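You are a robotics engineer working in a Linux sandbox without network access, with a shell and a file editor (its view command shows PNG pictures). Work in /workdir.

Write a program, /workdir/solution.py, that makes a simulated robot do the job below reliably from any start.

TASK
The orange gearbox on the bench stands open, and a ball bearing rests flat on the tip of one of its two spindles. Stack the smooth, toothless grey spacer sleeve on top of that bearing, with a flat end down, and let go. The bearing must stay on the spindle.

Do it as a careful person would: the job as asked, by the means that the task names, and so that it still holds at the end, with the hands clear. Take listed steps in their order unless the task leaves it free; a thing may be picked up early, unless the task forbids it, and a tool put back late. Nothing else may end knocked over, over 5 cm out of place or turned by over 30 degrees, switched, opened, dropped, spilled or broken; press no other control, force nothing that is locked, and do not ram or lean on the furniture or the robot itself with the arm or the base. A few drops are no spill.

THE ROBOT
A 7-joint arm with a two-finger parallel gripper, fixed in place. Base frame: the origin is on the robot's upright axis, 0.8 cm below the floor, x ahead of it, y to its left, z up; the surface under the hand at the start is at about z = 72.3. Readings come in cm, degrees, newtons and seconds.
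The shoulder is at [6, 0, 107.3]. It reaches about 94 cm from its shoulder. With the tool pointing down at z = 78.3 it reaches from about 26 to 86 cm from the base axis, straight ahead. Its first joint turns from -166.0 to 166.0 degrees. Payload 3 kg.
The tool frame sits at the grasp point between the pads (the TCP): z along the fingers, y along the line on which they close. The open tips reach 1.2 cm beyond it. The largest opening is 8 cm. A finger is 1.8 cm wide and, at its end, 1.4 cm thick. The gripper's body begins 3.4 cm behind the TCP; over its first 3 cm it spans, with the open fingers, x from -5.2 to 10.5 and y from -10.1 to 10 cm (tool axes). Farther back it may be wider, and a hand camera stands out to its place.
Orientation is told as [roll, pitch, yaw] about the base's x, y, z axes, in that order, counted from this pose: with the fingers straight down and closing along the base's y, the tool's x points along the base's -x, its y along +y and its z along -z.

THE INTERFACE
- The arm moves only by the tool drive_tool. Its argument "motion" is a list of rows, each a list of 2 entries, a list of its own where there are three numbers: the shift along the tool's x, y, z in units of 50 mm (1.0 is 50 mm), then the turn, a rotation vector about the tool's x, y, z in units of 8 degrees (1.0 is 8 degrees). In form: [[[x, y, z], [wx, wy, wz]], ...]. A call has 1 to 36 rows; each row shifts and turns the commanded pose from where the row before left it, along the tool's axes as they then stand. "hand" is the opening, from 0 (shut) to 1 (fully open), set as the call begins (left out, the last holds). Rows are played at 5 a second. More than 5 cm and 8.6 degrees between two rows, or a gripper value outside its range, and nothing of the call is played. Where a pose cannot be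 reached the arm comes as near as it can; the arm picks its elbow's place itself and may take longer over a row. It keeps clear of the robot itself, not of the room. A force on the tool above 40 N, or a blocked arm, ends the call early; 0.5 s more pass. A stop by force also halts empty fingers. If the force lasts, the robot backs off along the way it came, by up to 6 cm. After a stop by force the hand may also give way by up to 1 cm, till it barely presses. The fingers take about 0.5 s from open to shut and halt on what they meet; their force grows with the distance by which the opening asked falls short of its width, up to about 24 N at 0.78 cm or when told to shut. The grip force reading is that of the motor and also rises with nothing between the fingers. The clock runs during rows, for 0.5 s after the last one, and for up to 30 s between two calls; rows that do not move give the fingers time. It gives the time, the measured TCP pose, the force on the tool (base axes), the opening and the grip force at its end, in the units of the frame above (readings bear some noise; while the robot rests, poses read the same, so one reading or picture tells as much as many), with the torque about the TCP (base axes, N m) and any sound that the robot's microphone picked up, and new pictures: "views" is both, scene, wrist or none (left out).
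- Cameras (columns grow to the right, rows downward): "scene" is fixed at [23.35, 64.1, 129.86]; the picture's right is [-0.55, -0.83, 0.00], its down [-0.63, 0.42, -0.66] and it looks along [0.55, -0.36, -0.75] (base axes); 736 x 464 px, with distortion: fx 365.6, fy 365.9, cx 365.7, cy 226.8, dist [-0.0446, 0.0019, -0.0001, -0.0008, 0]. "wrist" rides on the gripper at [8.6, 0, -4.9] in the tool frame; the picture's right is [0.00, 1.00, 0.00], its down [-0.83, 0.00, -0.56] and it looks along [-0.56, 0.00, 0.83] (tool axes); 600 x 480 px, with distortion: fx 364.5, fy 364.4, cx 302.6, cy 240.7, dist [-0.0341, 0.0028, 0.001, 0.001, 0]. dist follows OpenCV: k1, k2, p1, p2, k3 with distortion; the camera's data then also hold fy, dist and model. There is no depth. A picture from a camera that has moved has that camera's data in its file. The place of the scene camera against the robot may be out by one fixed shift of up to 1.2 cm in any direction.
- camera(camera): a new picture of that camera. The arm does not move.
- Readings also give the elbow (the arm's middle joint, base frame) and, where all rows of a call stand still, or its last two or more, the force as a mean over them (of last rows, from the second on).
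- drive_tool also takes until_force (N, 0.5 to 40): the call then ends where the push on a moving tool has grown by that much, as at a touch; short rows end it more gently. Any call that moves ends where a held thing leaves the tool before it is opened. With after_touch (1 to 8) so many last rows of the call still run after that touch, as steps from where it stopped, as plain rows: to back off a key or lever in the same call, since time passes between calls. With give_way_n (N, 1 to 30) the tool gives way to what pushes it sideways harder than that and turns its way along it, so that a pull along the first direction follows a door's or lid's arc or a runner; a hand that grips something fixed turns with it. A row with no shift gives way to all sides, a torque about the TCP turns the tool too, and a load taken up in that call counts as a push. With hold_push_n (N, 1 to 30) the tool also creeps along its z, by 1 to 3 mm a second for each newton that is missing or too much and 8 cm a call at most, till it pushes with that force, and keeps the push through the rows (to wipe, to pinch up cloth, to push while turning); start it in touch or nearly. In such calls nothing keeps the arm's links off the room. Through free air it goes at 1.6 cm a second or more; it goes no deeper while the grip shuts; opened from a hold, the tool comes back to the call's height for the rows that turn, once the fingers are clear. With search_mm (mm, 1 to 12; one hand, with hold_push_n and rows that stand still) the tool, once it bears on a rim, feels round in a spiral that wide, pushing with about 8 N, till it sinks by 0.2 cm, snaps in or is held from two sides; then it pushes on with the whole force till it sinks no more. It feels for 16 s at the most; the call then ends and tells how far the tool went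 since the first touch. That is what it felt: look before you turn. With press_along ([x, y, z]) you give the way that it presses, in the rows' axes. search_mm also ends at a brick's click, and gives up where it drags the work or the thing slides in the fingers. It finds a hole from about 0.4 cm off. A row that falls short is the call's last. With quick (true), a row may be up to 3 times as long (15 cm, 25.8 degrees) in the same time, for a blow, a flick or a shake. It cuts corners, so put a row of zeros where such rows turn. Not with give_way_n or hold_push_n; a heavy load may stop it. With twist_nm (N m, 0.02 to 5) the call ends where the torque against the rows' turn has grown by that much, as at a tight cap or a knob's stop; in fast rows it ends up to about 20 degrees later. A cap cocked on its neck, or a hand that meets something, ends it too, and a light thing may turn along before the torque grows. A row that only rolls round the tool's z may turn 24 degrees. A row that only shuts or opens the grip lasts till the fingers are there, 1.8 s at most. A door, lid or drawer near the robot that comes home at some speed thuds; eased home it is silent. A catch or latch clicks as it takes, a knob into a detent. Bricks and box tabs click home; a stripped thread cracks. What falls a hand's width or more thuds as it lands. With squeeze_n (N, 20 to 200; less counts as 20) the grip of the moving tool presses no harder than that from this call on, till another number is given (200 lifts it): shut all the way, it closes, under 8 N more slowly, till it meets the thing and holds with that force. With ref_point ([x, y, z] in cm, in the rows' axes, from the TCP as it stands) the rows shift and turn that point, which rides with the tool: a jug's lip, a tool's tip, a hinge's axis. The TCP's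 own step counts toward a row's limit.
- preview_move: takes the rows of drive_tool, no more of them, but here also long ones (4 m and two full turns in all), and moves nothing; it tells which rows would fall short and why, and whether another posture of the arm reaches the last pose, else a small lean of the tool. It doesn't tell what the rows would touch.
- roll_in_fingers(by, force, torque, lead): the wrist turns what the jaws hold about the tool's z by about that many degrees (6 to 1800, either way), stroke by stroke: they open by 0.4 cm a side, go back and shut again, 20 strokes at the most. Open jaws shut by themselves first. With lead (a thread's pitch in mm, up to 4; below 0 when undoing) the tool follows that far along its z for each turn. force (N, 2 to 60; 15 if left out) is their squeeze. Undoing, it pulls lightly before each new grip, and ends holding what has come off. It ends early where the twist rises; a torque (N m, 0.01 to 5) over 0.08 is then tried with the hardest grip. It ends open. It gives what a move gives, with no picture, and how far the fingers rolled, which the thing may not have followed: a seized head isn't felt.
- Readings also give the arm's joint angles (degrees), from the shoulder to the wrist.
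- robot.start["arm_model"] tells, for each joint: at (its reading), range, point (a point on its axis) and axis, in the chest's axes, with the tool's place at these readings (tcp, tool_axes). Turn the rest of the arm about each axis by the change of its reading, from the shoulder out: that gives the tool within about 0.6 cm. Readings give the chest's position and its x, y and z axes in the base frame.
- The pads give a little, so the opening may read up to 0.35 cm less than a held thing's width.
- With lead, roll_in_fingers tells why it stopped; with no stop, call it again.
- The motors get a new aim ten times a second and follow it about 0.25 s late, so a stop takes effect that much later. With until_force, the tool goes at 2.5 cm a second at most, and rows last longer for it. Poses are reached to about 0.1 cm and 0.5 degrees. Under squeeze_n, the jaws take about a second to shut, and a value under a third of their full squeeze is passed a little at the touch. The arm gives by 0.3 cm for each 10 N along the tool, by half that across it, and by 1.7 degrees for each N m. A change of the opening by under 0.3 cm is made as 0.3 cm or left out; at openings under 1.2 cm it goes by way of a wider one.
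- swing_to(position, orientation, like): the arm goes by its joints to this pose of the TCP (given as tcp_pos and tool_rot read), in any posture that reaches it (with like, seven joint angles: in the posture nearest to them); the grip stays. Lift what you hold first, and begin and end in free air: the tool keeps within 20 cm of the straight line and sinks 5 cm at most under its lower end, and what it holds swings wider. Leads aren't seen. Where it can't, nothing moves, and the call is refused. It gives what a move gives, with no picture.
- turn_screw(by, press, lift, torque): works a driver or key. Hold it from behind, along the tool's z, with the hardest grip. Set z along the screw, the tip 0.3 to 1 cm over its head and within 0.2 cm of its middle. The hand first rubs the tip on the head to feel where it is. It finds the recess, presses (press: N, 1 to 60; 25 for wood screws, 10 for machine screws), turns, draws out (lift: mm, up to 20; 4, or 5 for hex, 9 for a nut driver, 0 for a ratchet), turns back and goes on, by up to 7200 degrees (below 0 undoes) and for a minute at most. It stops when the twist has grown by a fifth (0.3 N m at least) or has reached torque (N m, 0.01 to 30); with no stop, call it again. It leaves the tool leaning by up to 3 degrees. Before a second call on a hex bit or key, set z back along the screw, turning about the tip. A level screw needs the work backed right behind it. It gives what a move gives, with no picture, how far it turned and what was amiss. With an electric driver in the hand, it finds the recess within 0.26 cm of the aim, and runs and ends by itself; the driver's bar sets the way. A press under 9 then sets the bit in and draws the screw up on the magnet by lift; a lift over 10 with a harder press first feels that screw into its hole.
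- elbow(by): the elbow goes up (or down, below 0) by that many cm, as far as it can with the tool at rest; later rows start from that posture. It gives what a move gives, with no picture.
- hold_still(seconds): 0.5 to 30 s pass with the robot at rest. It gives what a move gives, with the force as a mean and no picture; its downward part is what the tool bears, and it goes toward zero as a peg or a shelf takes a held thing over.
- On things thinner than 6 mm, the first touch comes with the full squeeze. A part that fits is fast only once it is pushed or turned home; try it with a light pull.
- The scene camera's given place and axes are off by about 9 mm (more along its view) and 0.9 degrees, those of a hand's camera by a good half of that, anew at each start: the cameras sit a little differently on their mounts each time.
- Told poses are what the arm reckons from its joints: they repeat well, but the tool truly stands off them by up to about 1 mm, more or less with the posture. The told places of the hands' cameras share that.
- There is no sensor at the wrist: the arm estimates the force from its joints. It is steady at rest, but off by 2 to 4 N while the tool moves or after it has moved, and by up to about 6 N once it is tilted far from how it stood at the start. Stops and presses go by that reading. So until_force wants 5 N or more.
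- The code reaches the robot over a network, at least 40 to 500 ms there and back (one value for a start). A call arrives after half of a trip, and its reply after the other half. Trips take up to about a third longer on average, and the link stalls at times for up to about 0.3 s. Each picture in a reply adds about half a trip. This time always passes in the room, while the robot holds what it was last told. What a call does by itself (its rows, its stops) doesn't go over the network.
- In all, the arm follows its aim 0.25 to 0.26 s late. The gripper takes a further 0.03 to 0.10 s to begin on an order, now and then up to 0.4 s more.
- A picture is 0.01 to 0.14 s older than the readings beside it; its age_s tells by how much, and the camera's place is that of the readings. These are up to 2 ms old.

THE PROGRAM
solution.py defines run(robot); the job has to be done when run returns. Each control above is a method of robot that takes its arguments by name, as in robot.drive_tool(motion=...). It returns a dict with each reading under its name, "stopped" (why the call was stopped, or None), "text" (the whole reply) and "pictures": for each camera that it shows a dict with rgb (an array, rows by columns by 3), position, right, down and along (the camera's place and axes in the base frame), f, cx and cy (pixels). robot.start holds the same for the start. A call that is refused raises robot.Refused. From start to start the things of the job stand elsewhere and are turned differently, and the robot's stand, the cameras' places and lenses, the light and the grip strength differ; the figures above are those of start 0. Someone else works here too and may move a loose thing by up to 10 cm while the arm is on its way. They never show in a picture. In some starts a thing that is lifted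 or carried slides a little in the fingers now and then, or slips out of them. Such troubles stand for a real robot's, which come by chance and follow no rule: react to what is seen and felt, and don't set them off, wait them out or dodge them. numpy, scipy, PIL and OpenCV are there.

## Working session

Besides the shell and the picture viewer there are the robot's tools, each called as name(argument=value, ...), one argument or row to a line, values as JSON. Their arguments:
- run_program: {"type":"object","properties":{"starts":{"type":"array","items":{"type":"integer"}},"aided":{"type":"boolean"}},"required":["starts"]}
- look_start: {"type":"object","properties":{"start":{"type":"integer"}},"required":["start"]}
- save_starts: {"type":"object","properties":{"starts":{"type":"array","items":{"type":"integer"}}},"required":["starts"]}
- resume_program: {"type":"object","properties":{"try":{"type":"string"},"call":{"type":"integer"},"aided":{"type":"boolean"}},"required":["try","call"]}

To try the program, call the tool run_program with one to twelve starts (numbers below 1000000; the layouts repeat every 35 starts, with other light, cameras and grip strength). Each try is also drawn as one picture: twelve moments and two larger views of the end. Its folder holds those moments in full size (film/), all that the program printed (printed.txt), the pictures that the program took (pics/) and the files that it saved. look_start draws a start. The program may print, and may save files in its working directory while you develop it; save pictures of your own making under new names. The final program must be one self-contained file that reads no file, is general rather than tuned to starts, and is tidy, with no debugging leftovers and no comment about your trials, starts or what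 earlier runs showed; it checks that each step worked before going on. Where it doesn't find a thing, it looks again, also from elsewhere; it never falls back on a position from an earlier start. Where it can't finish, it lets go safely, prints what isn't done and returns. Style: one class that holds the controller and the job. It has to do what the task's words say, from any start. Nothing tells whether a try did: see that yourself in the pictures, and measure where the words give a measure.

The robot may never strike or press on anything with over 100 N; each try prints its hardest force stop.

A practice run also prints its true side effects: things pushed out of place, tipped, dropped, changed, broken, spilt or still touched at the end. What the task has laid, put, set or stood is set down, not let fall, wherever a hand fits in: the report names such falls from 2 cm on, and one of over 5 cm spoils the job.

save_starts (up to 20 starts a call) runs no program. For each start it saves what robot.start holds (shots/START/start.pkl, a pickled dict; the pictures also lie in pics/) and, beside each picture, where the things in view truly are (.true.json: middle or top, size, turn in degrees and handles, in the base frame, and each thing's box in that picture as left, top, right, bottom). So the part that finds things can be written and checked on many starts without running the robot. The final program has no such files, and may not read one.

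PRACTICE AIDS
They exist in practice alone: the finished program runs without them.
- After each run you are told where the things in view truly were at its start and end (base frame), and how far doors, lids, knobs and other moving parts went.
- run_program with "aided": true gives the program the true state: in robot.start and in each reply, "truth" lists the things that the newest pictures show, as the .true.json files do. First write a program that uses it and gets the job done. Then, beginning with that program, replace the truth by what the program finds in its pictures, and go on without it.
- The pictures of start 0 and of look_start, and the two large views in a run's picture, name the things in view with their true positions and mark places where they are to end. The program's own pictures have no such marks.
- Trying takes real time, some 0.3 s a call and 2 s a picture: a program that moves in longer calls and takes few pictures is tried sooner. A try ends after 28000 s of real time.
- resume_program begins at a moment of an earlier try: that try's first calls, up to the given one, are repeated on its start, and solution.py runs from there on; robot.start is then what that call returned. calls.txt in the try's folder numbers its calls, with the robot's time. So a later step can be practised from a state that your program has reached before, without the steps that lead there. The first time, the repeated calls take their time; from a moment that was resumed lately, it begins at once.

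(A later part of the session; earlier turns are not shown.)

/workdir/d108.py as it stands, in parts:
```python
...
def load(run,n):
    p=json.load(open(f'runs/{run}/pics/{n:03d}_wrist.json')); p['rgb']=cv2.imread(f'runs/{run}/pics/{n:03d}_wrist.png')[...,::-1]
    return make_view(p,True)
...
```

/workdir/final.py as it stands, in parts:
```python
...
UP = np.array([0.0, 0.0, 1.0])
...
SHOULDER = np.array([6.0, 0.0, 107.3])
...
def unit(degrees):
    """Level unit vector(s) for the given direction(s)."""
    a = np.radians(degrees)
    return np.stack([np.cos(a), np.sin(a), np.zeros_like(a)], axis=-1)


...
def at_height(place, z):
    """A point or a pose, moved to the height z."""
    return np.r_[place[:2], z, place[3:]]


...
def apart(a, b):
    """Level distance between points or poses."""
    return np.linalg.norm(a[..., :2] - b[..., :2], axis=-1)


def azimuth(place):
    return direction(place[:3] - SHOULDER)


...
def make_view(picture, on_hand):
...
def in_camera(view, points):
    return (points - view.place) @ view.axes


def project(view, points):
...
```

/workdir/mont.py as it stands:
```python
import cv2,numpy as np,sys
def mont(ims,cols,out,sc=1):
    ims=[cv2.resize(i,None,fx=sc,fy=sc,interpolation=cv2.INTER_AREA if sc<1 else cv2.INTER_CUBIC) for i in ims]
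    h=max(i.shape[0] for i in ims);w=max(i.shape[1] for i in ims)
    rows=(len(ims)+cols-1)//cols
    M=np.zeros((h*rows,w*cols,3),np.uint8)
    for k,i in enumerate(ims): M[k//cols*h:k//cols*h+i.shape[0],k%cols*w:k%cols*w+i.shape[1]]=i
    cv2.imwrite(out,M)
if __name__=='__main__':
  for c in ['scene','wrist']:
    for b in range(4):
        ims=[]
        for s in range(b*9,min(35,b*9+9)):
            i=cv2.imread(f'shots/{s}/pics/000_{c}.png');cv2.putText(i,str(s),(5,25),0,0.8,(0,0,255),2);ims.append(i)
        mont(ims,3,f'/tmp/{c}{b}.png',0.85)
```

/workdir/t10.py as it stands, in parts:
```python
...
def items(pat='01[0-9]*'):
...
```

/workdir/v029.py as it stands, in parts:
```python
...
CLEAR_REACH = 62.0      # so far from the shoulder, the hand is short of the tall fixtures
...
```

```bash
cd /workdir && cat mock.py; python3 - <<'E'
import json,glob,numpy as np
from final import *
for s in range(35):
    T={}
    for f in glob.glob(f'shots/{s}/pics/*.true.json'):
        j=json.load(open(f))
        for t in (j if isinstance(j,list) else j.get('things',[])): T[t['name']]=t
    if s==0: print(json.load(open(f)) if not T else list(T.values())[0])
    if 'click wrench' in T and not globals().get('done'): print(s,T['click wrench']); done=1
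    b=T.get('ball bearing')
    if b: c=np.array(b['centre']); print(s,c,'r %.0f az %.0f'%(apart(c,SHOULDER),azimuth(c)),'bench-az %.0f'%((b['turn']+180-azimuth(c)+180)%360-180) if 'turn' in b else b,end=' | ')
E
```

```text
import os; os.environ['OMP_NUM_THREADS']='1'; os.environ['OPENBLAS_NUM_THREADS']='1'
import sys,pickle,glob,json,io,contextlib,traceback,collections,importlib
import numpy as np
from ik import Arm
S=importlib.import_module('final')
from final import *
cv2.setNumThreads(1)
STARTS=[]
for d in sorted(glob.glob('shots/*')):
    s=pickle.load(open(d+'/start.pkl','rb')); STARTS.append(s)
W=SimpleNamespace(wild='WILD' in os.environ)
class Mock:
    class Refused(Exception): pass
    def __init__(s,start):
        s.start=start; s.a=Arm(start); s.q=np.radians(start['joint angles']); s.gap=8; s.ev=[]; s.log=[]; s.rows=0; s.held=False; s.carry=[]
        p,R,_=s.a.fk(s.q); v=make_view(start['pictures']['wrist'],True); s.cp=(v.place-p)@R; s.cR=R.T@v.axes
    def swing_to(s,position,orientation,like):
        s.ev.append('swing:untangle'); s.q,e=s.a.solve(np.radians(like),np.array(position),tool_axes(np.r_[position,orientation]),n=20); return s.drive_tool([])
    def drive_tool(s,motion,hand=None,**k):
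        names=[f.name for f in traceback.extract_stack() if f.name in SpacerStacker.__dict__ and f.name not in ('run','play','move','look')]
        text='';stopped=None; p,R,_=s.a.fk(s.q); p0=p
        if hand is not None:
            if s.held and hand>0: W.spacer=at_height(p,W.bench+2.2) if apart(p,W.B)>2 else raised(W.B,2.2)
            s.held=hand==0; s.gap=4.15 if s.held else 8*hand
        j5=0
        for d,w in motion:
            if not np.any(d) and not np.any(w): continue
            s.rows+=1
            if 'carry' in names: s.carry.append(1)
            p=p+R@np.array(d)*5; R=R@Rotation.from_rotvec(np.array(w)*8,degrees=True).as_matrix()
            s.q,e=s.a.solve(s.q,p,R,n=4)
            if e>.3: s.q,e=s.a.solve(s.q,p,R,n=12)
            j5=max(j5,abs(s.q[4]))
            if e>.5: text='out of reach'; s.ev.append('short:'+names[-1]); break
            if s.held and 'carry' in names and W.drops and 8<apart(p,W.B)-6 and W.rng.random()<.08:
                W.drops-=1; s.held=False; s.gap=0; stopped='the held thing left the tool'; W.spacer=at_height(p,W.bench+2.2)+np.r_[W.rng.normal(0,1,2),0]; break
            if s.held and 'lower_onto_bearing' in names and k.get('until_force') and p[2]<W.B[2]+2: stopped='force'; break
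        p,R,_=s.a.fk(s.q); c=R@s.cR; e=Rotation.from_matrix(R*[-1,1,-1]).as_euler('xyz',degrees=True)
        q=np.degrees(s.q); s.log.append((names[-1] if names else '',to_polar(np.r_[p,e]).round().astype(int).tolist(),q.round().astype(int).tolist(),text))
        if names and names[-1]=='lower_onto_bearing': s.final=q
        pic=dict(s.start['pictures']['wrist'],rgb=np.zeros((2,2,3)),position=p+R@s.cp,right=c[:,0],down=c[:,1],along=c[:,2])
        return dict(tcp_pos=p,tool_rot=e,finger_gap=s.gap,stopped=stopped,text=text,pictures={'wrist':pic},**{'joint angles':q})
fit=lambda top:SimpleNamespace(top=top.copy(),normal=UP,support=1)
S.bearing_candidates=lambda *a:[W.B]
S.spacer_candidates=lambda *a:[(1,W.spacer,UP)]
def _spot(*a):
    if W.blind>0: W.blind-=1; return []
    return [fit(W.spacer)]
S.spacer_fits=_spot
S.fit_rims=lambda v,rims,top,*a,**k:fit(W.B if rims is BEARING else W.spacer if rims is SPACER_ON_BENCH else top)
S.solve_mount=lambda s:(np.zeros(6),W.B)
S.chamfer_glint=lambda *a:not(W.wild and W.rng.random()<.4)
S.spacer_is_at=lambda *a,**k:True
class Job(SpacerStacker):
    def pick_spacer(s):
        W.blind=W.rng.choice([0,1,2,3,6]) if W.wild and W.rng.random()<.4 else 0
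        W.tilt=W.rng.choice([-60,0,15,45]) if W.wild and W.rng.random()<.3 else None
        return super().pick_spacer()
    def close_on(s,*a):
        ok=super().close_on(*a)
        if W.tilt is not None: s.laying_tilt=np.clip(W.tilt,-15,40)
        return ok
    def measure_held(s):
        h=super().measure_held()
        if W.wild and W.rng.random()<.25: return None
        if W.wild: h.normal=normed(np.r_[W.rng.uniform(-.07,.07,2),1])
        return h
    def room_map(s):
        g=level_grid(at_height((s.pose[:3]+s.bearing)/2,s.bench),50,1)
        return g,np.clip(np.min([apart(g,o)-r for o,r in W.obs],axis=0),0,20)
    def choose_attitude(s,point,choices,view):
        c=min(choices,key=lambda c:c[2])
        if W.rng.random()<W.anyturn:
            ok=[c for c in choices if c[2]<W.maxdraw] or [c]; c=ok[W.rng.integers(len(ok))]
        return pose_at(point,*c[:2])
def one(a):
    seed,anyturn,maxdraw=a
    r=W.rng=np.random.default_rng(seed); W.anyturn=anyturn; W.maxdraw=maxdraw; W.bench=r.uniform(70.4,72.6); az=r.uniform(15,80)
    W.B=at_height(SHOULDER+r.uniform(70,88.7)*unit(az),W.bench+7.5)
    while True:
        W.spacer=at_height(SHOULDER+r.uniform(26,76)*unit(az+r.uniform(-35,40)),W.bench+2.2)
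        if apart(W.spacer,W.B)>16: break
    W.obs=[(W.B,9)]+[(SHOULDER+r.uniform(40,70)*unit(az+r.uniform(-35,40)),r.uniform(2,7)) for _ in range(3)]
    W.drops=r.integers(4); m=Mock(STARTS[seed%len(STARTS)]); o=io.StringIO(); m.final=np.zeros(7)
    with contextlib.redirect_stdout(o): Job(m).run()
    return dict(seed=seed,done='Done' in o.getvalue(),ev=m.ev,log=m.log,final=m.final,rows=m.rows,out=o.getvalue(),carry=len(m.carry))
if __name__=='__main__':
    from multiprocessing import Pool
    n=int(sys.argv[1]); anyturn=float(sys.argv[2]); maxdraw=float(sys.argv[3])
    if len(sys.argv)>4:
        x=one((n,anyturn,maxdraw)); i=[k for k,l in enumerate(x['log']) if l[3]]; i=i[0] if i else len(x['log'])-4
        for l in x['log'][max(0,i-int(sys.argv[4])):i+2]: print(*l)
        sys.exit()
    R=Pool().map(one,[(i,anyturn,maxdraw) for i in range(n)])
    print('done',sum(x['done'] for x in R),'of',n,'first short',collections.Counter(x['ev'][0] for x in R if x['ev']),'rows',np.median([x['rows'] for x in R]),'carry',np.median([x['carry'] for x in R]))
    F=abs(np.array([x['final'] for x in R])); print('j3',np.percentile(F[:,2],[50,90,97,100]).round(),'j5',np.percentile(F[:,4],[50,90,97,100]).round())
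    print('failed',[x['seed'] for x in R if not x['done']][:15],'short',[(x['seed'],x['ev'][0][6:]) for x in R if x['ev']][:15])
{'name': 'twenty-two millimetre bearing spacer', 'centre': [39.5, 49.9, 73.4], 'size': [4.2, 4.1, 2.2], 'yaw': -179.0, 'tilt': 0, 'foot_top_z': [72.3, 74.5], 'box': [372, 354, 399, 386]}
0 [78.3 32.  79.1] r 79 az 24 {'name': 'ball bearing', 'centre': [78.3, 32.0, 79.1], 'size': [4.7, 4.6, 1.4], 'yaw': -177.0, 'tilt': 0, 'foot_top_z': [78.4, 79.8], 'box': [339, 156, 360, 175]} | 1 [77.1 36.5 79.2] r 80 az 27 {'name': 'ball bearing', 'centre': [77.1, 36.5, 79.2], 'size': [4.7, 4.6, 1.4], 'yaw': 175.0, 'tilt': 0, 'foot_top_z': [78.5, 79.9], 'box': [208, 122, 231, 139]} | 2 [74.  52.  78.4] r 86 az 37 {'name': 'ball bearing', 'centre': [74.0, 52.0, 78.4], 'size': [4.7, 4.6, 1.4], 'yaw': -175.0, 'tilt': 0, 'foot_top_z': [77.7, 79.1], 'box': [559, 234, 581, 252]} | 3 [77.3 29.7 79.1] r 77 az 23 {'name': 'ball bearing', 'centre': [77.3, 29.7, 79.1], 'size': [4.7, 4.6, 1.4], 'yaw': 178.0, 'tilt': 0, 'foot_top_z': [78.4, 79.8], 'box': [679, 225, 702, 240]} | 4 [71.7 55.2 78.7] r 86 az 40 {'name': 'ball bearing', 'centre': [71.7, 55.2, 78.7], 'size': [4.7, 4.6, 1.4], 'yaw': -173.0, 'tilt': 0, 'foot_top_z': [78.0, 79.4], 'box': [163, 289, 188, 311]} | 5 [74.1 21.4 78.7] r 71 az 17 {'name': 'ball bearing', 'centre': [74.1, 21.4, 78.7], 'size': [4.7, 4.6, 1.4], 'yaw': 174.0, 'tilt': 0, 'foot_top_z': [78.0, 79.4], 'box': [429, 325, 449, 343]} | 6 {'name': 'click wrench', 'centre': [74.5, 53.3, 95.1], 'handles': [[69.5, 53.1, 103.8]], 'moves': 'turns', 'axis': [0.04, -1.0, 0.0], 'pivot': [82.5, 53.6, 81.3], 'now': -0.0, 'shut_open': [0.0, 32.0], 'box': [53, 128, 139, 185]}
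6 [69.8 32.7 78.6] r 72 az 27 {'name': 'ball bearing', 'centre': [69.8, 32.7, 78.6], 'size': [4.7, 4.6, 1.4], 'yaw': -178.0, 'tilt': 0, 'foot_top_z': [77.9, 79.3], 'box': [145, 206, 161, 217]} | 7 [75.7 39.9 77.4] r 80 az 30 {'name': 'ball bearing', 'centre': [75.7, 39.9, 77.4], 'size': [4.7, 4.6, 1.4], 'yaw': -179.0, 'tilt': 0, 'foot_top_z': [76.7, 78.1], 'box': [53, 297, 89, 327]} | 8 [23.6 75.9 78.8] r 78 az 77 {'name': 'ball bearing', 'centre': [23.6, 75.9, 78.8], 'size': [4.7, 4.6, 1.4], 'yaw': -90.0, 'tilt': 0, 'foot_top_z': [78.1, 79.5], 'box': [56, 312, 76, 325]} | 9 [79.6 43.7 79. ] r 86 az 31 {'name': 'ball bearing', 'centre': [79.6, 43.7, 79.0], 'size': [4.7, 4.6, 1.4], 'yaw': 177.0, 'tilt': 0, 'foot_top_z': [78.3, 79.7], 'box': [254, 204, 272, 219]} | 10 [78.1 44.2 78.4] r 85 az 32 {'name': 'ball bearing', 'centre': [78.1, 44.2, 78.4], 'size': [4.7, 4.6, 1.4], 'yaw': -176.0, 'tilt': 0, 'foot_top_z': [77.7, 79.1], 'box': [547, 241, 573, 263]} | 11 [74.5 39.7 78.2] r 79 az 30 {'name': 'ball bearing', 'centre': [74.5, 39.7, 78.2], 'size': [4.7, 4.6, 1.4], 'yaw': 178.0, 'tilt': 0, 'foot_top_z': [77.5, 78.9], 'box': [497, 195, 521, 214]} | 12 [73.7 24.5 79.1] r 72 az 20 {'name': 'ball bearing', 'centre': [73.7, 24.5, 79.1], 'size': [4.7, 4.6, 1.4], 'yaw': 175.0, 'tilt': 0, 'foot_top_z': [78.4, 79.8], 'box': [706, 316, 734, 340]} | 13 [78.7 31.  78.1] r 79 az 23 {'name': 'ball bearing', 'centre': [78.7, 31.0, 78.1], 'size': [4.7, 4.6, 1.4], 'yaw': 179.0, 'tilt': 0, 'foot_top_z': [77.4, 78.8], 'box': [617, 125, 636, 142]} | 14 [67.6 54.9 77.4] r 83 az 42 {'name': 'ball bearing', 'centre': [67.6, 54.9, 77.4], 'size': [4.7, 4.6, 1.4], 'yaw': -174.0, 'tilt': 0, 'foot_top_z': [76.7, 78.1], 'box': [164, 447, 203, 484]} | 15 [82.2 25.3 77.5] r 80 az 18 {'name': 'ball bearing',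 'centre': [82.2, 25.3, 77.5], 'size': [4.7, 4.6, 1.4], 'yaw': 176.0, 'tilt': 0, 'foot_top_z': [76.8, 78.2], 'box': [484, 281, 500, 294]} | 16 [73.4 30.5 77.7] r 74 az 24 {'name': 'ball bearing', 'centre': [73.4, 30.5, 77.7], 'size': [4.7, 4.6, 1.4], 'yaw': -179.0, 'tilt': 0, 'foot_top_z': [77.0, 78.4], 'box': [524, 207, 540, 219]} | 17 [68.1 41.6 78. ] r 75 az 34 {'name': 'ball bearing', 'centre': [68.1, 41.6, 78.0], 'size': [4.7, 4.6, 1.4], 'yaw': -175.0, 'tilt': 0, 'foot_top_z': [77.3, 78.7], 'box': [266, 143, 290, 165]} | 18 [76.1 34.1 78.9] r 78 az 26 {'name': 'ball bearing', 'centre': [76.1, 34.1, 78.9], 'size': [4.7, 4.6, 1.4], 'yaw': 176.0, 'tilt': 0, 'foot_top_z': [78.2, 79.6], 'box': [12, 335, 41, 360]} | 19 [72.1 36.9 78.6] r 76 az 29 {'name': 'ball bearing', 'centre': [72.1, 36.9, 78.6], 'size': [4.7, 4.6, 1.4], 'yaw': -178.0, 'tilt': 0, 'foot_top_z': [77.9, 79.3], 'box': [324, 46, 346, 64]} | 20 [80.5 38.9 79.3] r 84 az 28 {'name': 'ball bearing', 'centre': [80.5, 38.9, 79.3], 'size': [4.7, 4.6, 1.4], 'yaw': 179.0, 'tilt': 0, 'foot_top_z': [78.6, 80.0], 'box': [429, 126, 447, 141]} | 21 [70.  36.4 78.7] r 74 az 30 {'name': 'ball bearing', 'centre': [70.0, 36.4, 78.7], 'size': [4.7, 4.6, 1.4], 'yaw': -179.0, 'tilt': 0, 'foot_top_z': [78.0, 79.4], 'box': [418, 199, 438, 218]} | 22 [70.8 34.3 78.8] r 73 az 28 {'name': 'ball bearing', 'centre': [70.8, 34.3, 78.8], 'size': [4.7, 4.6, 1.4], 'yaw': -175.0, 'tilt': 0, 'foot_top_z': [78.1, 79.5], 'box': [332, 116, 344, 126]} | 23 [83.4 38.7 77.4] r 87 az 27 {'name': 'ball bearing', 'centre': [83.4, 38.7, 77.4], 'size': [4.7, 4.6, 1.4], 'yaw': 179.0, 'tilt': 0, 'foot_top_z': [76.7, 78.1], 'box': [287, 236, 308, 253]} | 24 [67.7 46.4 77.3] r 77 az 37 {'name': 'ball bearing', 'centre': [67.7, 46.4, 77.3], 'size': [4.7,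 4.6, 1.4], 'yaw': -174.0, 'tilt': 0, 'foot_top_z': [76.6, 78.0], 'box': [118, 307, 155, 339]} | 25 [-1.9 78.8 78. ] r 79 az 96 {'name': 'ball bearing', 'centre': [-1.9, 78.8, 78.0], 'size': [4.7, 4.6, 1.4], 'yaw': -84.0, 'tilt': 0, 'foot_top_z': [77.3, 78.7], 'box': [113, 431, 159, 477]} | 26 [85.   8.  77.5] r 79 az 6 {'name': 'ball bearing', 'centre': [85.0, 8.0, 77.5], 'size': [4.7, 4.6, 1.4], 'yaw': 174.0, 'tilt': 0, 'foot_top_z': [76.8, 78.2], 'box': [718, 239, 746, 263]} | 27 [69.7 34.5 78.6] r 72 az 28 {'name': 'ball bearing', 'centre': [69.7, 34.5, 78.6], 'size': [4.7, 4.6, 1.4], 'yaw': -178.0, 'tilt': 0, 'foot_top_z': [77.9, 79.3], 'box': [349, 170, 368, 186]} | 28 [ 44.1 -70.5  78.6] r 80 az -62 {'name': 'ball bearing', 'centre': [44.1, -70.5, 78.6], 'size': [4.7, 4.6, 1.4], 'yaw': 93.0, 'tilt': 0, 'foot_top_z': [77.9, 79.3], 'box': [465, 325, 496, 355]} | 29 [75.3 41.5 77.4] r 81 az 31 {'name': 'ball bearing', 'centre': [75.3, 41.5, 77.4], 'size': [4.7, 4.6, 1.4], 'yaw': 175.0, 'tilt': 0, 'foot_top_z': [76.7, 78.1], 'box': [576, 131, 602, 153]} | 31 [79.9 35.4 77.4] r 82 az 26 {'name': 'ball bearing', 'centre': [79.9, 35.4, 77.4], 'size': [4.7, 4.6, 1.4], 'yaw': 174.0, 'tilt': 0, 'foot_top_z': [76.7, 78.1], 'box': [151, 276, 179, 299]} | 32 [71.5 35.9 77.7] r 75 az 29 {'name': 'ball bearing', 'centre': [71.5, 35.9, 77.7], 'size': [4.7, 4.6, 1.4], 'yaw': -179.0, 'tilt': 0, 'foot_top_z': [77.0, 78.4], 'box': [421, 218, 444, 236]} | 33 [79.  35.5 78.1] r 81 az 26 {'name': 'ball bearing', 'centre': [79.0, 35.5, 78.1], 'size': [4.7, 4.6, 1.4], 'yaw': 176.0, 'tilt': 0, 'foot_top_z': [77.4, 78.8], 'box': [610, 263, 631, 277]} | 34 [24.  77.8 78.2] r 80 az 77 {'name': 'ball bearing', 'centre': [24.0, 77.8, 78.2], 'size': [4.7, 4.6, 1.4], 'yaw': -86.0, 'tilt': 0, 'foot_top_z':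 [77.5, 78.9], 'box': [582, 288, 600, 301]} | 
```

```bash
cd /workdir && python3 - <<'E'
import cv2
from mont import mont
r='runs/030_start131/pics/'
a=cv2.resize(cv2.imread(r+'000_scene.png')[0:240,250:550],None,fx=2,fy=2,interpolation=cv2.INTER_CUBIC)
mont([a]+[cv2.imread(r+f'{n:03d}_wrist.png') for n in (2,5,7)],2,'/tmp/a.png',1.2)
E
```

```text
(no output)
```

View /tmp/a.png

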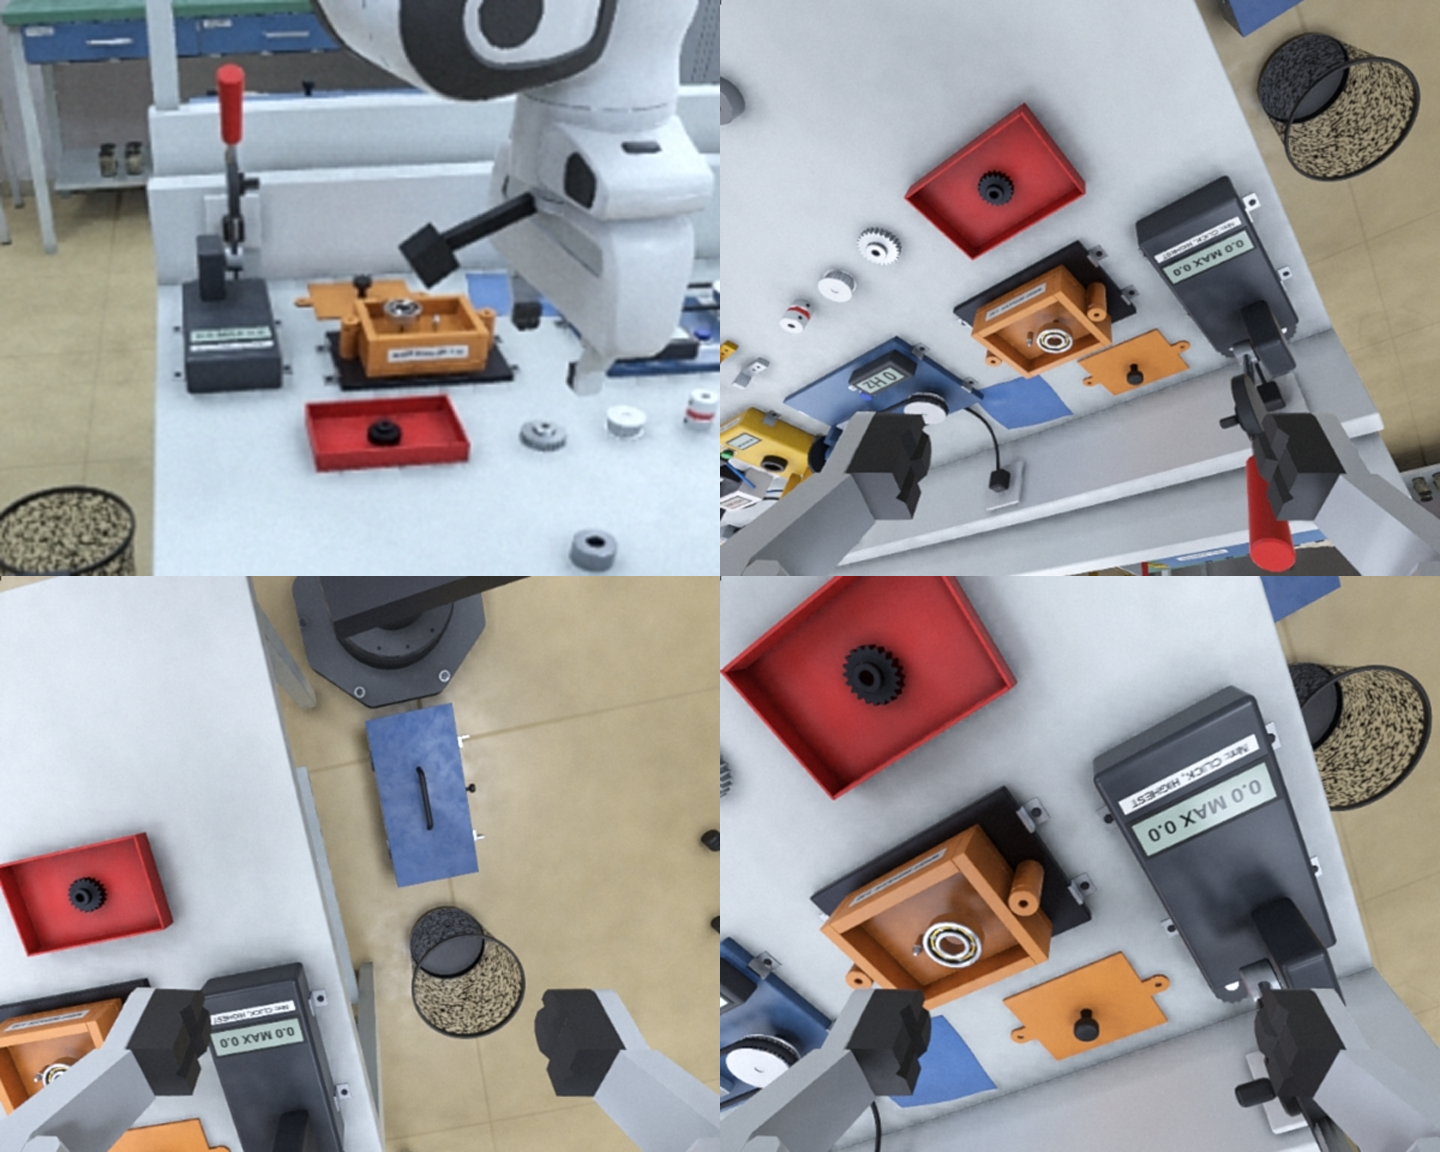

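```bash
cd /workdir
python3 - <<'E'
import pickle,glob,collections,json,numpy as np
D=collections.defaultdict(dict)
for f in sorted(glob.glob('runs/*/log.pkl')):
    s=int(f.split('start')[1].split('/')[0])
    L=pickle.load(open(f,'rb'))
    t=next((t for l in L for t in (l.get('truth') or []) if t['name']=='ball bearing'),None) if isinstance(L,list) and isinstance(L[0],dict) else None
    if t: D[s%35][s]=(round(t['centre'][0]),round(t['centre'][1]),t['yaw'])
for f in glob.glob('shots/*/pics/*.true.json'):
    s=int(f.split('/')[1]); j=json.load(open(f))
    for t in (j if isinstance(j,list) else j['things']):
        if t['name']=='ball bearing': D[s%35][s]=(round(t['centre'][0]),round(t['centre'][1]),t['yaw'])
for k in sorted(D):
    v=np.array(list(D[k].values()))
    if np.ptp(v[:,:2],axis=0).max()>2: print(k,D[k])
E
du -sh shots; df -h . | tail -1
```

```text
93M	shots
/dev/vda        252G  6.2G   76G   8% /
```

save_starts(
  starts=[7026,7061,7096,7131,7166,7025,7060,7095,7130,7028,7063,7098,7133,7034,7069,7104,7008,7043,7030,7065],
)

```text
shots/7026: start.pkl, pics/000_scene.true.json, pics/000_wrist.true.json
shots/7061: start.pkl, pics/000_scene.true.json, pics/000_wrist.true.json
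shots/7096: start.pkl, pics/000_scene.true.json, pics/000_wrist.true.json
shots/7131: start.pkl, pics/000_scene.true.json, pics/000_wrist.true.json
shots/7166: start.pkl, pics/000_scene.true.json, pics/000_wrist.true.json
shots/7025: start.pkl, pics/000_scene.true.json, pics/000_wrist.true.json
shots/7060: start.pkl, pics/000_scene.true.json, pics/000_wrist.true.json
shots/7095: start.pkl, pics/000_scene.true.json, pics/000_wrist.true.json
shots/7130: start.pkl, pics/000_scene.true.json, pics/000_wrist.true.json
shots/7028: start.pkl, pics/000_scene.true.json, pics/000_wrist.true.json
shots/7063: start.pkl, pics/000_scene.true.json, pics/000_wrist.true.json
shots/7098: start.pkl, pics/000_scene.true.json, pics/000_wrist.true.json
shots/7133: start.pkl, pics/000_scene.true.json, pics/000_wrist.true.json
shots/7034: start.pkl, pics/000_scene.true.json, pics/000_wrist.true.json
shots/7069: start.pkl, pics/000_scene.true.json, pics/000_wrist.true.json
shots/7104: start.pkl, pics/000_scene.true.json, pics/000_wrist.true.json
shots/7008: start.pkl, pics/000_scene.true.json, pics/000_wrist.true.json
shots/7043: start.pkl, pics/000_scene.true.json, pics/000_wrist.true.json
shots/7030: start.pkl, pics/000_scene.true.json, pics/000_wrist.true.json
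shots/7065: start.pkl, pics/000_scene.true.json, pics/000_wrist.true.json
```

```bash
cd /workdir && cat > stands.py <<'E'
import pickle,glob,collections,json,numpy as np,sys
from final import *
def things(s):
    T={}
    for f in glob.glob(f'shots/{s}/pics/*.true.json'):
        j=json.load(open(f))
        for t in (j if isinstance(j,list) else j['things']): T[t['name']]=t
    return T
if __name__=='__main__':
  for s in sorted((int(d.split('/')[1]) for d in glob.glob('shots/*')),key=lambda s:(s%35,s)):
    T=things(s); b=T.get('ball bearing'); sp=next((t for n,t in T.items() if 'spacer' in n),None)
    st=pickle.load(open(f'shots/{s}/start.pkl','rb'))
    if not b: print(s%35,s,'no bearing',sp and sp['centre']); continue
    c=np.array(b['centre']); u=b['yaw']+180; tip=c-2.4*unit(u)+20.4*unit(u+90)
    print(s%35,s,'B r %.0f az %.0f askew %.0f tip r %.0f'%(apart(c,SHOULDER),azimuth(c),(u-azimuth(c)+180)%360-180,apart(tip,SHOULDER)),sp and 'spacer u %.0f v %.0f r %.0f'%((sp['centre']-c)@unit(u),(sp['centre']-c)@unit(u+90),apart(np.array(sp['centre']),SHOULDER)),np.round(st['tcp_pos']))
E
python3 stands.py
```

```text
0 0 B r 79 az 24 askew -21 tip r 86 spacer u -38 v 20 r 60 [ 38.  41. 105.]
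1 1 B r 80 az 27 askew -32 tip r 91 spacer u -47 v 11 r 58 [29. 35. 98.]
2 2 B r 86 az 37 askew -32 tip r 96 spacer u -37 v -26 r 41 [ 38.  31. 100.]
3 3 B r 77 az 23 askew -25 tip r 86 spacer u -36 v -29 r 34 [ 36.  16. 102.]
4 4 B r 86 az 40 askew -33 tip r 97 spacer u -47 v -19 r 37 [43. 22. 98.]
5 5 B r 71 az 17 askew -23 tip r 80 spacer u -39 v 17 r 52 [  9.  37. 100.]
6 6 B r 72 az 27 askew -25 tip r 81 spacer u -36 v -13 r 33 [ 38.  37. 100.]
7 7 B r 80 az 30 askew -29 tip r 90 spacer u -44 v -27 r 29 [ 46.  10. 101.]
8 8 B r 78 az 77 askew 13 tip r 74 spacer u -43 v -26 r 55 [ 49.  26. 107.]
8 7008 B r 78 az 77 askew 13 tip r 74 spacer u -43 v -26 r 55 [10. 45. 99.]
8 7043 B r 78 az 77 askew 13 tip r 74 spacer u -43 v -26 r 55 [  1.  48. 106.]
9 9 B r 86 az 31 askew -34 tip r 97 spacer u -33 v -9 r 55 [ 45.  12. 100.]
10 10 B r 85 az 32 askew -28 tip r 94 spacer u -34 v 15 r 68 [43. 35. 99.]
11 11 B r 79 az 30 askew -32 tip r 90 spacer u -34 v -11 r 46 [ 31.  42. 100.]
12 12 B r 72 az 20 askew -25 tip r 81 spacer u -45 v 22 r 56 [ 41.  38. 100.]
13 13 B r 79 az 23 askew -24 tip r 87 spacer u -42 v -19 r 33 [43. -8. 98.]
14 14 B r 83 az 42 askew -36 tip r 94 spacer u -41 v -3 r 52 [  4.  52. 101.]
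15 15 B r 80 az 18 askew -22 tip r 88 spacer u -13 v -12 r 64 [ 38.  41. 106.]
16 16 B r 74 az 24 askew -23 tip r 82 spacer u -41 v -3 r 38 [ 34.  44. 106.]
17 17 B r 75 az 34 askew -29 tip r 85 spacer u -37 v 28 r 70 [ 42.  17. 104.]
18 18 B r 78 az 26 askew -30 tip r 88 spacer u -39 v -14 r 37 [ 40.  25. 104.]
19 19 B r 76 az 29 askew -27 tip r 85 spacer u -28 v 22 r 69 [ 25.  34. 102.]
20 20 B r 84 az 28 askew -29 tip r 94 spacer u -31 v -6 r 55 [ 38.  30. 101.]
21 21 B r 74 az 30 askew -29 tip r 83 spacer u -34 v 15 r 59 [ 39.  28. 108.]
22 22 B r 73 az 28 askew -23 tip r 81 spacer u -39 v -9 r 35 [ 38.   9. 106.]
23 23 B r 87 az 27 askew -28 tip r 96 spacer u -49 v -9 r 42 [ 22.  39. 104.]
24 24 B r 77 az 37 askew -31 tip r 88 spacer u -22 v -3 r 57 [ 42.   3. 100.]
25 25 B r 79 az 96 askew 0 tip r 79 spacer u -49 v -24 r 39 [28. 41. 96.]
25 7025 B r 79 az 96 askew 0 tip r 79 spacer u -49 v -24 r 39 [ 37.  42. 100.]
25 7060 B r 79 az 96 askew 0 tip r 79 spacer u -49 v -24 r 39 [ -1.  41. 108.]
25 7095 B r 79 az 96 askew 0 tip r 79 spacer u -49 v -24 r 39 [ 30.  38. 100.]
25 7130 B r 82 az 82 askew 14 tip r 77 spacer u -49 v -24 r 54 [ 33.  39. 100.]
26 26 B r 79 az 6 askew -12 tip r 84 spacer u -42 v -11 r 36 [46. -5. 97.]
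26 7026 B r 79 az 6 askew -12 tip r 84 spacer u -42 v -11 r 36 [ 44. -21.  96.]
26 7061 B r 79 az 6 askew -12 tip r 84 spacer u -42 v -11 r 36 [ 48.  -7. 100.]
26 7096 B r 79 az 6 askew -12 tip r 84 spacer u -42 v -11 r 36 [ 49.  -4. 106.]
26 7131 B r 79 az 6 askew -12 tip r 84 spacer u -42 v -11 r 36 [ 41.   6. 104.]
26 7166 B r 79 az 39 askew -0 tip r 80 spacer u -42 v -11 r 38 [ 23.  47. 101.]
27 27 B r 72 az 28 askew -26 tip r 82 spacer u -41 v 2 r 42 [ 51.  23. 106.]
28 28 B r 80 az -62 askew -25 tip r 89 spacer u -45 v -29 r 28 [ 45. -21. 107.]
28 7028 B r 79 az 83 askew 10 tip r 75 spacer u -45 v -29 r 53 [ 13.  47. 105.]
28 7063 B r 79 az 83 askew 10 tip r 75 spacer u -45 v -29 r 53 [ 33.  37. 107.]
28 7098 B r 79 az 83 askew 10 tip r 75 spacer u -45 v -29 r 53 [-10.  38. 100.]
28 7133 B r 80 az -62 askew -26 tip r 89 spacer u -45 v -29 r 28 [ -7. -54. 104.]
29 29 B r 81 az 31 askew -36 tip r 93 spacer u -47 v 6 r 57 [ 28.  40. 101.]
30 30 no bearing [35.2, 47.7, 72.4]
30 7030 B r 89 az 31 askew -31 tip r 99 spacer u -47 v 2 r 56 [ 47.  13. 102.]
30 7065 B r 89 az 31 askew -31 tip r 99 spacer u -47 v 2 r 56 [ 44.  21. 107.]
31 31 B r 82 az 26 askew -32 tip r 92 spacer u -36 v -26 r 38 [ 41.  22. 100.]
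32 32 B r 75 az 29 askew -28 tip r 84 spacer u -39 v 5 r 48 [ 47.  13. 101.]
33 33 B r 81 az 26 askew -30 tip r 91 spacer u -33 v -25 r 41 [27. 37. 97.]
34 34 B r 80 az 77 askew 17 tip r 74 spacer u -43 v -16 r 52 [  1.  39. 105.]
34 7034 B r 80 az 77 askew 17 tip r 74 spacer u -43 v -16 r 52 [ 49.  21. 100.]
34 7069 B r 77 az 36 askew -32 tip r 87 spacer u -43 v -16 r 33 [24. 32. 97.]
34 7104 B r 80 az 77 askew 17 tip r 74 spacer u -43 v -16 r 52 [ 41.  23. 104.]
```

save_starts(
  starts=[131,7201,7236,7271,7306,7341,7376,7411,7446,7481,7516,7551,7586,7621,7656,7691,7726,7761,7796,7831],
)

```text
shots/131: start.pkl, pics/000_scene.true.json, pics/000_wrist.true.json
shots/7201: start.pkl, pics/000_scene.true.json, pics/000_wrist.true.json
shots/7236: start.pkl, pics/000_scene.true.json, pics/000_wrist.true.json
shots/7271: start.pkl, pics/000_scene.true.json, pics/000_wrist.true.json
shots/7306: start.pkl, pics/000_scene.true.json, pics/000_wrist.true.json
shots/7341: start.pkl, pics/000_scene.true.json, pics/000_wrist.true.json
shots/7376: start.pkl, pics/000_scene.true.json, pics/000_wrist.true.json
shots/7411: start.pkl, pics/000_scene.true.json, pics/000_wrist.true.json
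shots/7446: start.pkl, pics/000_scene.true.json, pics/000_wrist.true.json
shots/7481: start.pkl, pics/000_scene.true.json, pics/000_wrist.true.json
shots/7516: start.pkl, pics/000_scene.true.json, pics/000_wrist.true.json
shots/7551: start.pkl, pics/000_scene.true.json, pics/000_wrist.true.json
shots/7586: start.pkl, pics/000_scene.true.json, pics/000_wrist.true.json
shots/7621: start.pkl, pics/000_scene.true.json, pics/000_wrist.true.json
shots/7656: start.pkl, pics/000_scene.true.json, pics/000_wrist.true.json
shots/7691: start.pkl, pics/000_scene.true.json, pics/000_wrist.true.json
shots/7726: start.pkl, pics/000_scene.true.json, pics/000_wrist.true.json
shots/7761: start.pkl, pics/000_scene.true.json, pics/000_wrist.true.json
shots/7796: start.pkl, pics/000_scene.true.json, pics/000_wrist.true.json
shots/7831: start.pkl, pics/000_scene.true.json, pics/000_wrist.true.json
```

save_starts(
  starts=[7165,7200,7235,7270,7305,7340,7375,7410,7445,7480,7168,7203,7238,7273,7308,7343,7378,7413,7448,7483],
)

```text
shots/7165: start.pkl, pics/000_scene.true.json, pics/000_wrist.true.json
shots/7200: start.pkl, pics/000_scene.true.json, pics/000_wrist.true.json
shots/7235: start.pkl, pics/000_scene.true.json, pics/000_wrist.true.json
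shots/7270: start.pkl, pics/000_scene.true.json, pics/000_wrist.true.json
shots/7305: start.pkl, pics/000_scene.true.json, pics/000_wrist.true.json
shots/7340: start.pkl, pics/000_scene.true.json, pics/000_wrist.true.json
shots/7375: start.pkl, pics/000_scene.true.json, pics/000_wrist.true.json
shots/7410: start.pkl, pics/000_scene.true.json, pics/000_wrist.true.json
shots/7445: start.pkl, pics/000_scene.true.json, pics/000_wrist.true.json
shots/7480: start.pkl, pics/000_scene.true.json, pics/000_wrist.true.json
shots/7168: start.pkl, pics/000_scene.true.json, pics/000_wrist.true.json
shots/7203: start.pkl, pics/000_scene.true.json, pics/000_wrist.true.json
shots/7238: start.pkl, pics/000_scene.true.json, pics/000_wrist.true.json
shots/7273: start.pkl, pics/000_scene.true.json, pics/000_wrist.true.json
shots/7308: start.pkl, pics/000_scene.true.json, pics/000_wrist.true.json
shots/7343: start.pkl, pics/000_scene.true.json, pics/000_wrist.true.json
shots/7378: start.pkl, pics/000_scene.true.json, pics/000_wrist.true.json
shots/7413: start.pkl, pics/000_scene.true.json, pics/000_wrist.true.json
shots/7448: start.pkl, pics/000_scene.true.json, pics/000_wrist.true.json
shots/7483: start.pkl, pics/000_scene.true.json, pics/000_wrist.true.json
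```

save_starts(
  starts=[7139,7174,7209,7244,7279,7314,7349,7384,7419,7454,7489,7524,7078,7113,7148,7183,7218,7253,7288,7323],
)

```text
shots/7139: start.pkl, pics/000_scene.true.json, pics/000_wrist.true.json
shots/7174: start.pkl, pics/000_scene.true.json, pics/000_wrist.true.json
shots/7209: start.pkl, pics/000_scene.true.json, pics/000_wrist.true.json
shots/7244: start.pkl, pics/000_scene.true.json, pics/000_wrist.true.json
shots/7279: start.pkl, pics/000_scene.true.json, pics/000_wrist.true.json
shots/7314: start.pkl, pics/000_scene.true.json, pics/000_wrist.true.json
shots/7349: start.pkl, pics/000_scene.true.json, pics/000_wrist.true.json
shots/7384: start.pkl, pics/000_scene.true.json, pics/000_wrist.true.json
shots/7419: start.pkl, pics/000_scene.true.json, pics/000_wrist.true.json
shots/7454: start.pkl, pics/000_scene.true.json, pics/000_wrist.true.json
shots/7489: start.pkl, pics/000_scene.true.json, pics/000_wrist.true.json
shots/7524: start.pkl, pics/000_scene.true.json, pics/000_wrist.true.json
shots/7078: start.pkl, pics/000_scene.true.json, pics/000_wrist.true.json
shots/7113: start.pkl, pics/000_scene.true.json, pics/000_wrist.true.json
shots/7148: start.pkl, pics/000_scene.true.json, pics/000_wrist.true.json
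shots/7183: start.pkl, pics/000_scene.true.json, pics/000_wrist.true.json
shots/7218: start.pkl, pics/000_scene.true.json, pics/000_wrist.true.json
shots/7253: start.pkl, pics/000_scene.true.json, pics/000_wrist.true.json
shots/7288: start.pkl, pics/000_scene.true.json, pics/000_wrist.true.json
shots/7323: start.pkl, pics/000_scene.true.json, pics/000_wrist.true.json
```

```bash
cd /workdir && python3 stands.py | awk '$1==8||$1==25||$1==26||$1==28||$1==34' | sed 's/\[.*//' | awk '{k=$1; for(i=3;i<=NF;i++)k=k" "$i; a[k]=a[k]" "$2} END{for(k in a)print k":"a[k]}' | sort -n
```

```text
8 B r 78 az 77 askew 13 tip r 74 spacer u -43 v -26 r 55: 8 7008 7043 7078 7113 7148 7183 7218 7253 7288 7323
25 B r 79 az 96 askew 0 tip r 79 spacer u -49 v -24 r 39: 25 7025 7060 7095 7165 7200 7235 7270 7305 7340 7410 7445 7480
25 B r 82 az 82 askew 14 tip r 77 spacer u -49 v -24 r 54: 7130 7375
26 B r 79 az 39 askew -0 tip r 80 spacer u -42 v -11 r 38: 7166 7586
26 B r 79 az 47 askew 37 tip r 67 spacer u -42 v -11 r 62: 131 7236
26 B r 79 az 6 askew -12 tip r 84 spacer u -42 v -11 r 36: 26 7026 7061 7096 7131 7201 7271 7306 7411 7481 7516 7621 7691 7761
26 B r 80 az 32 askew 7 tip r 78 spacer u -42 v -11 r 42: 7376
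26 B r 80 az 52 askew 32 tip r 69 spacer u -42 v -11 r 59: 7656 7726
26 B r 83 az -35 askew -16 tip r 88 spacer u -42 v -11 r 39: 7341 7551
26 B r 85 az 60 askew -21 tip r 92 spacer u -42 v -11 r 42: 7446 7831
26 B r 90 az 25 askew -31 tip r 101 spacer u -42 v -11 r 50: 7796
28 B r 79 az 83 askew 10 tip r 75 spacer u -45 v -29 r 53: 7028 7063 7098 7168 7203 7273 7308 7343 7378 7413 7448 7483
28 B r 80 az -62 askew -25 tip r 89 spacer u -45 v -29 r 28: 28 7238
28 B r 80 az -62 askew -26 tip r 89 spacer u -45 v -29 r 28: 7133
34 B r 77 az 36 askew -32 tip r 87 spacer u -43 v -16 r 33: 7069 7174 7384
34 B r 80 az 77 askew 17 tip r 74 spacer u -43 v -16 r 52: 34 7034 7104 7139 7209 7244 7279 7314 7349 7419 7454 7489 7524
```

```bash
cd /workdir
cat > clear.py <<'E'
from final import *
# gearbox frame: u into the bench, v left, z over the bench
ROD=np.array([[13.4,20.4,9.5],[-2.6,20.4,37.2]])
BOXES={'tester':([-10,14.6,0],[18,26.4,5.5]),'post':([5,21.5,0],[8.5,24.5,14]),'trunk':([31,-150,0],[40,32,14]),'back':([37,-150,0],[42,32,24])}
def frame(B,u): return at_height(B,B[2]-7.5),np.array([unit(u),unit(u+90),UP])
def spheres(a,q):
    p,R,J=a.fk(q); P=a.pts; A=J[3:].T
    S=[(p+R@[0,y,z],3.0,'hand') for y in (-7.3,-3.6,0,3.6,7.3) for z in (-6.4,-9.5)]
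    S+=[(p+R@[0,y,z],1.3,'finger') for y in (-5,5) for z in (0,-2.5)]
    S+=[(p+R@[9.5,0,-6.4],2.8,'camera'),(p+R@[6,0,-10],1.5,'camera')]
    S+=[(p+R@[0,0,z],5.2,'wrist') for z in (-14,-20,-24.5)]
    j7=p+R@[0,0,-21.0]; fore=A[4]
    w=P[4]+fore*((np.cross(A[5],np.cross(fore,A[5]))@(P[5]-P[4])))
    if fore@(w-P[3])<0: fore=-fore
    side=A[5]*SIGN[0]
    S+=[(w,5.2,'wrist'),(w+7.5*side,6,'bulge'),(w-22*fore,6,'fore'),(w-18*fore+5*side,5,'fore')]+[(w-d*fore+s*side,3.3,'fore') for d,s in((14,8),(11,8.5),(8,9),(5,9.5))]
    return np.array([s[0] for s in S]),np.array([s[1] for s in S]),[s[2] for s in S]
SIGN=[1]
def calibrate(a):
    a.fk(np.radians([0,0,0,120,0,60,0])); _,_,J=a.fk(np.radians([0,0,0,120,0,60,0])); SIGN[0]=np.sign(J[4,5])
def clearance(a,q,B,u):
    C,r,n=spheres(a,q); o,F=frame(B,u); C=(C-o)@F.T; d=ROD[1]-ROD[0]
    t=np.clip((C-ROD[0])@d/(d@d),0,1); res={'rod':np.linalg.norm(C-ROD[0]-t[:,None]*d,axis=1)-r-1.4}
    for k,(lo,hi) in BOXES.items(): res[k]=np.linalg.norm(C-np.clip(C,lo,hi),axis=1)-r
    k=min(res,key=lambda k:res[k].min()); return res[k].min(),k,n[res[k].argmin()]
if __name__=='__main__':
    import json,itertools,pickle
    from mont import mont
    from ik import Arm
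    a=Arm(pickle.load(open('shots/131/start.pkl','rb'))); calibrate(a); q=np.radians(pickle.load(open('shots/131/start.pkl','rb'))['joint angles'])
    o,F=frame(np.array([59.6,58,79.4]),84); ims=[]
    for n in ('000_scene','002_wrist','007_wrist'):
        p=json.load(open(f'runs/030_start131/pics/{n}.json')); im=cv2.imread(f'runs/030_start131/pics/{n}.png'); p['rgb']=im; v=make_view(p,0); im=cv2.resize(im,None,fx=2,fy=2)
        P=lambda x:tuple((project(v,o+np.array(x)@F)*2).round().astype(int).tolist())
        cv2.line(im,P(ROD[0]),P(ROD[1]),(0,255,0),1)
        for lo,hi in BOXES.values():
            lo=np.maximum(lo,-40); cs=list(itertools.product(*zip(lo,hi)))
            for c,d in itertools.combinations(cs,2):
                if sum(x!=y for x,y in zip(c,d))==1: cv2.line(im,P(c),P(d),(0,255,255),1)
        if 'scene' in n:
            for c,r in zip(*spheres(a,q)[:2]): cv2.circle(im,tuple((project(v,c)*2).round().astype(int).tolist()),int(2*r*v.focal[0]/in_camera(v,c)[2]),(255,0,255),1)
            im=im[:,272:]
        ims.append(im)
    mont(ims,2,'/tmp/a.png',.65)
E
python3 clear.py
```

```text
(no output)
```

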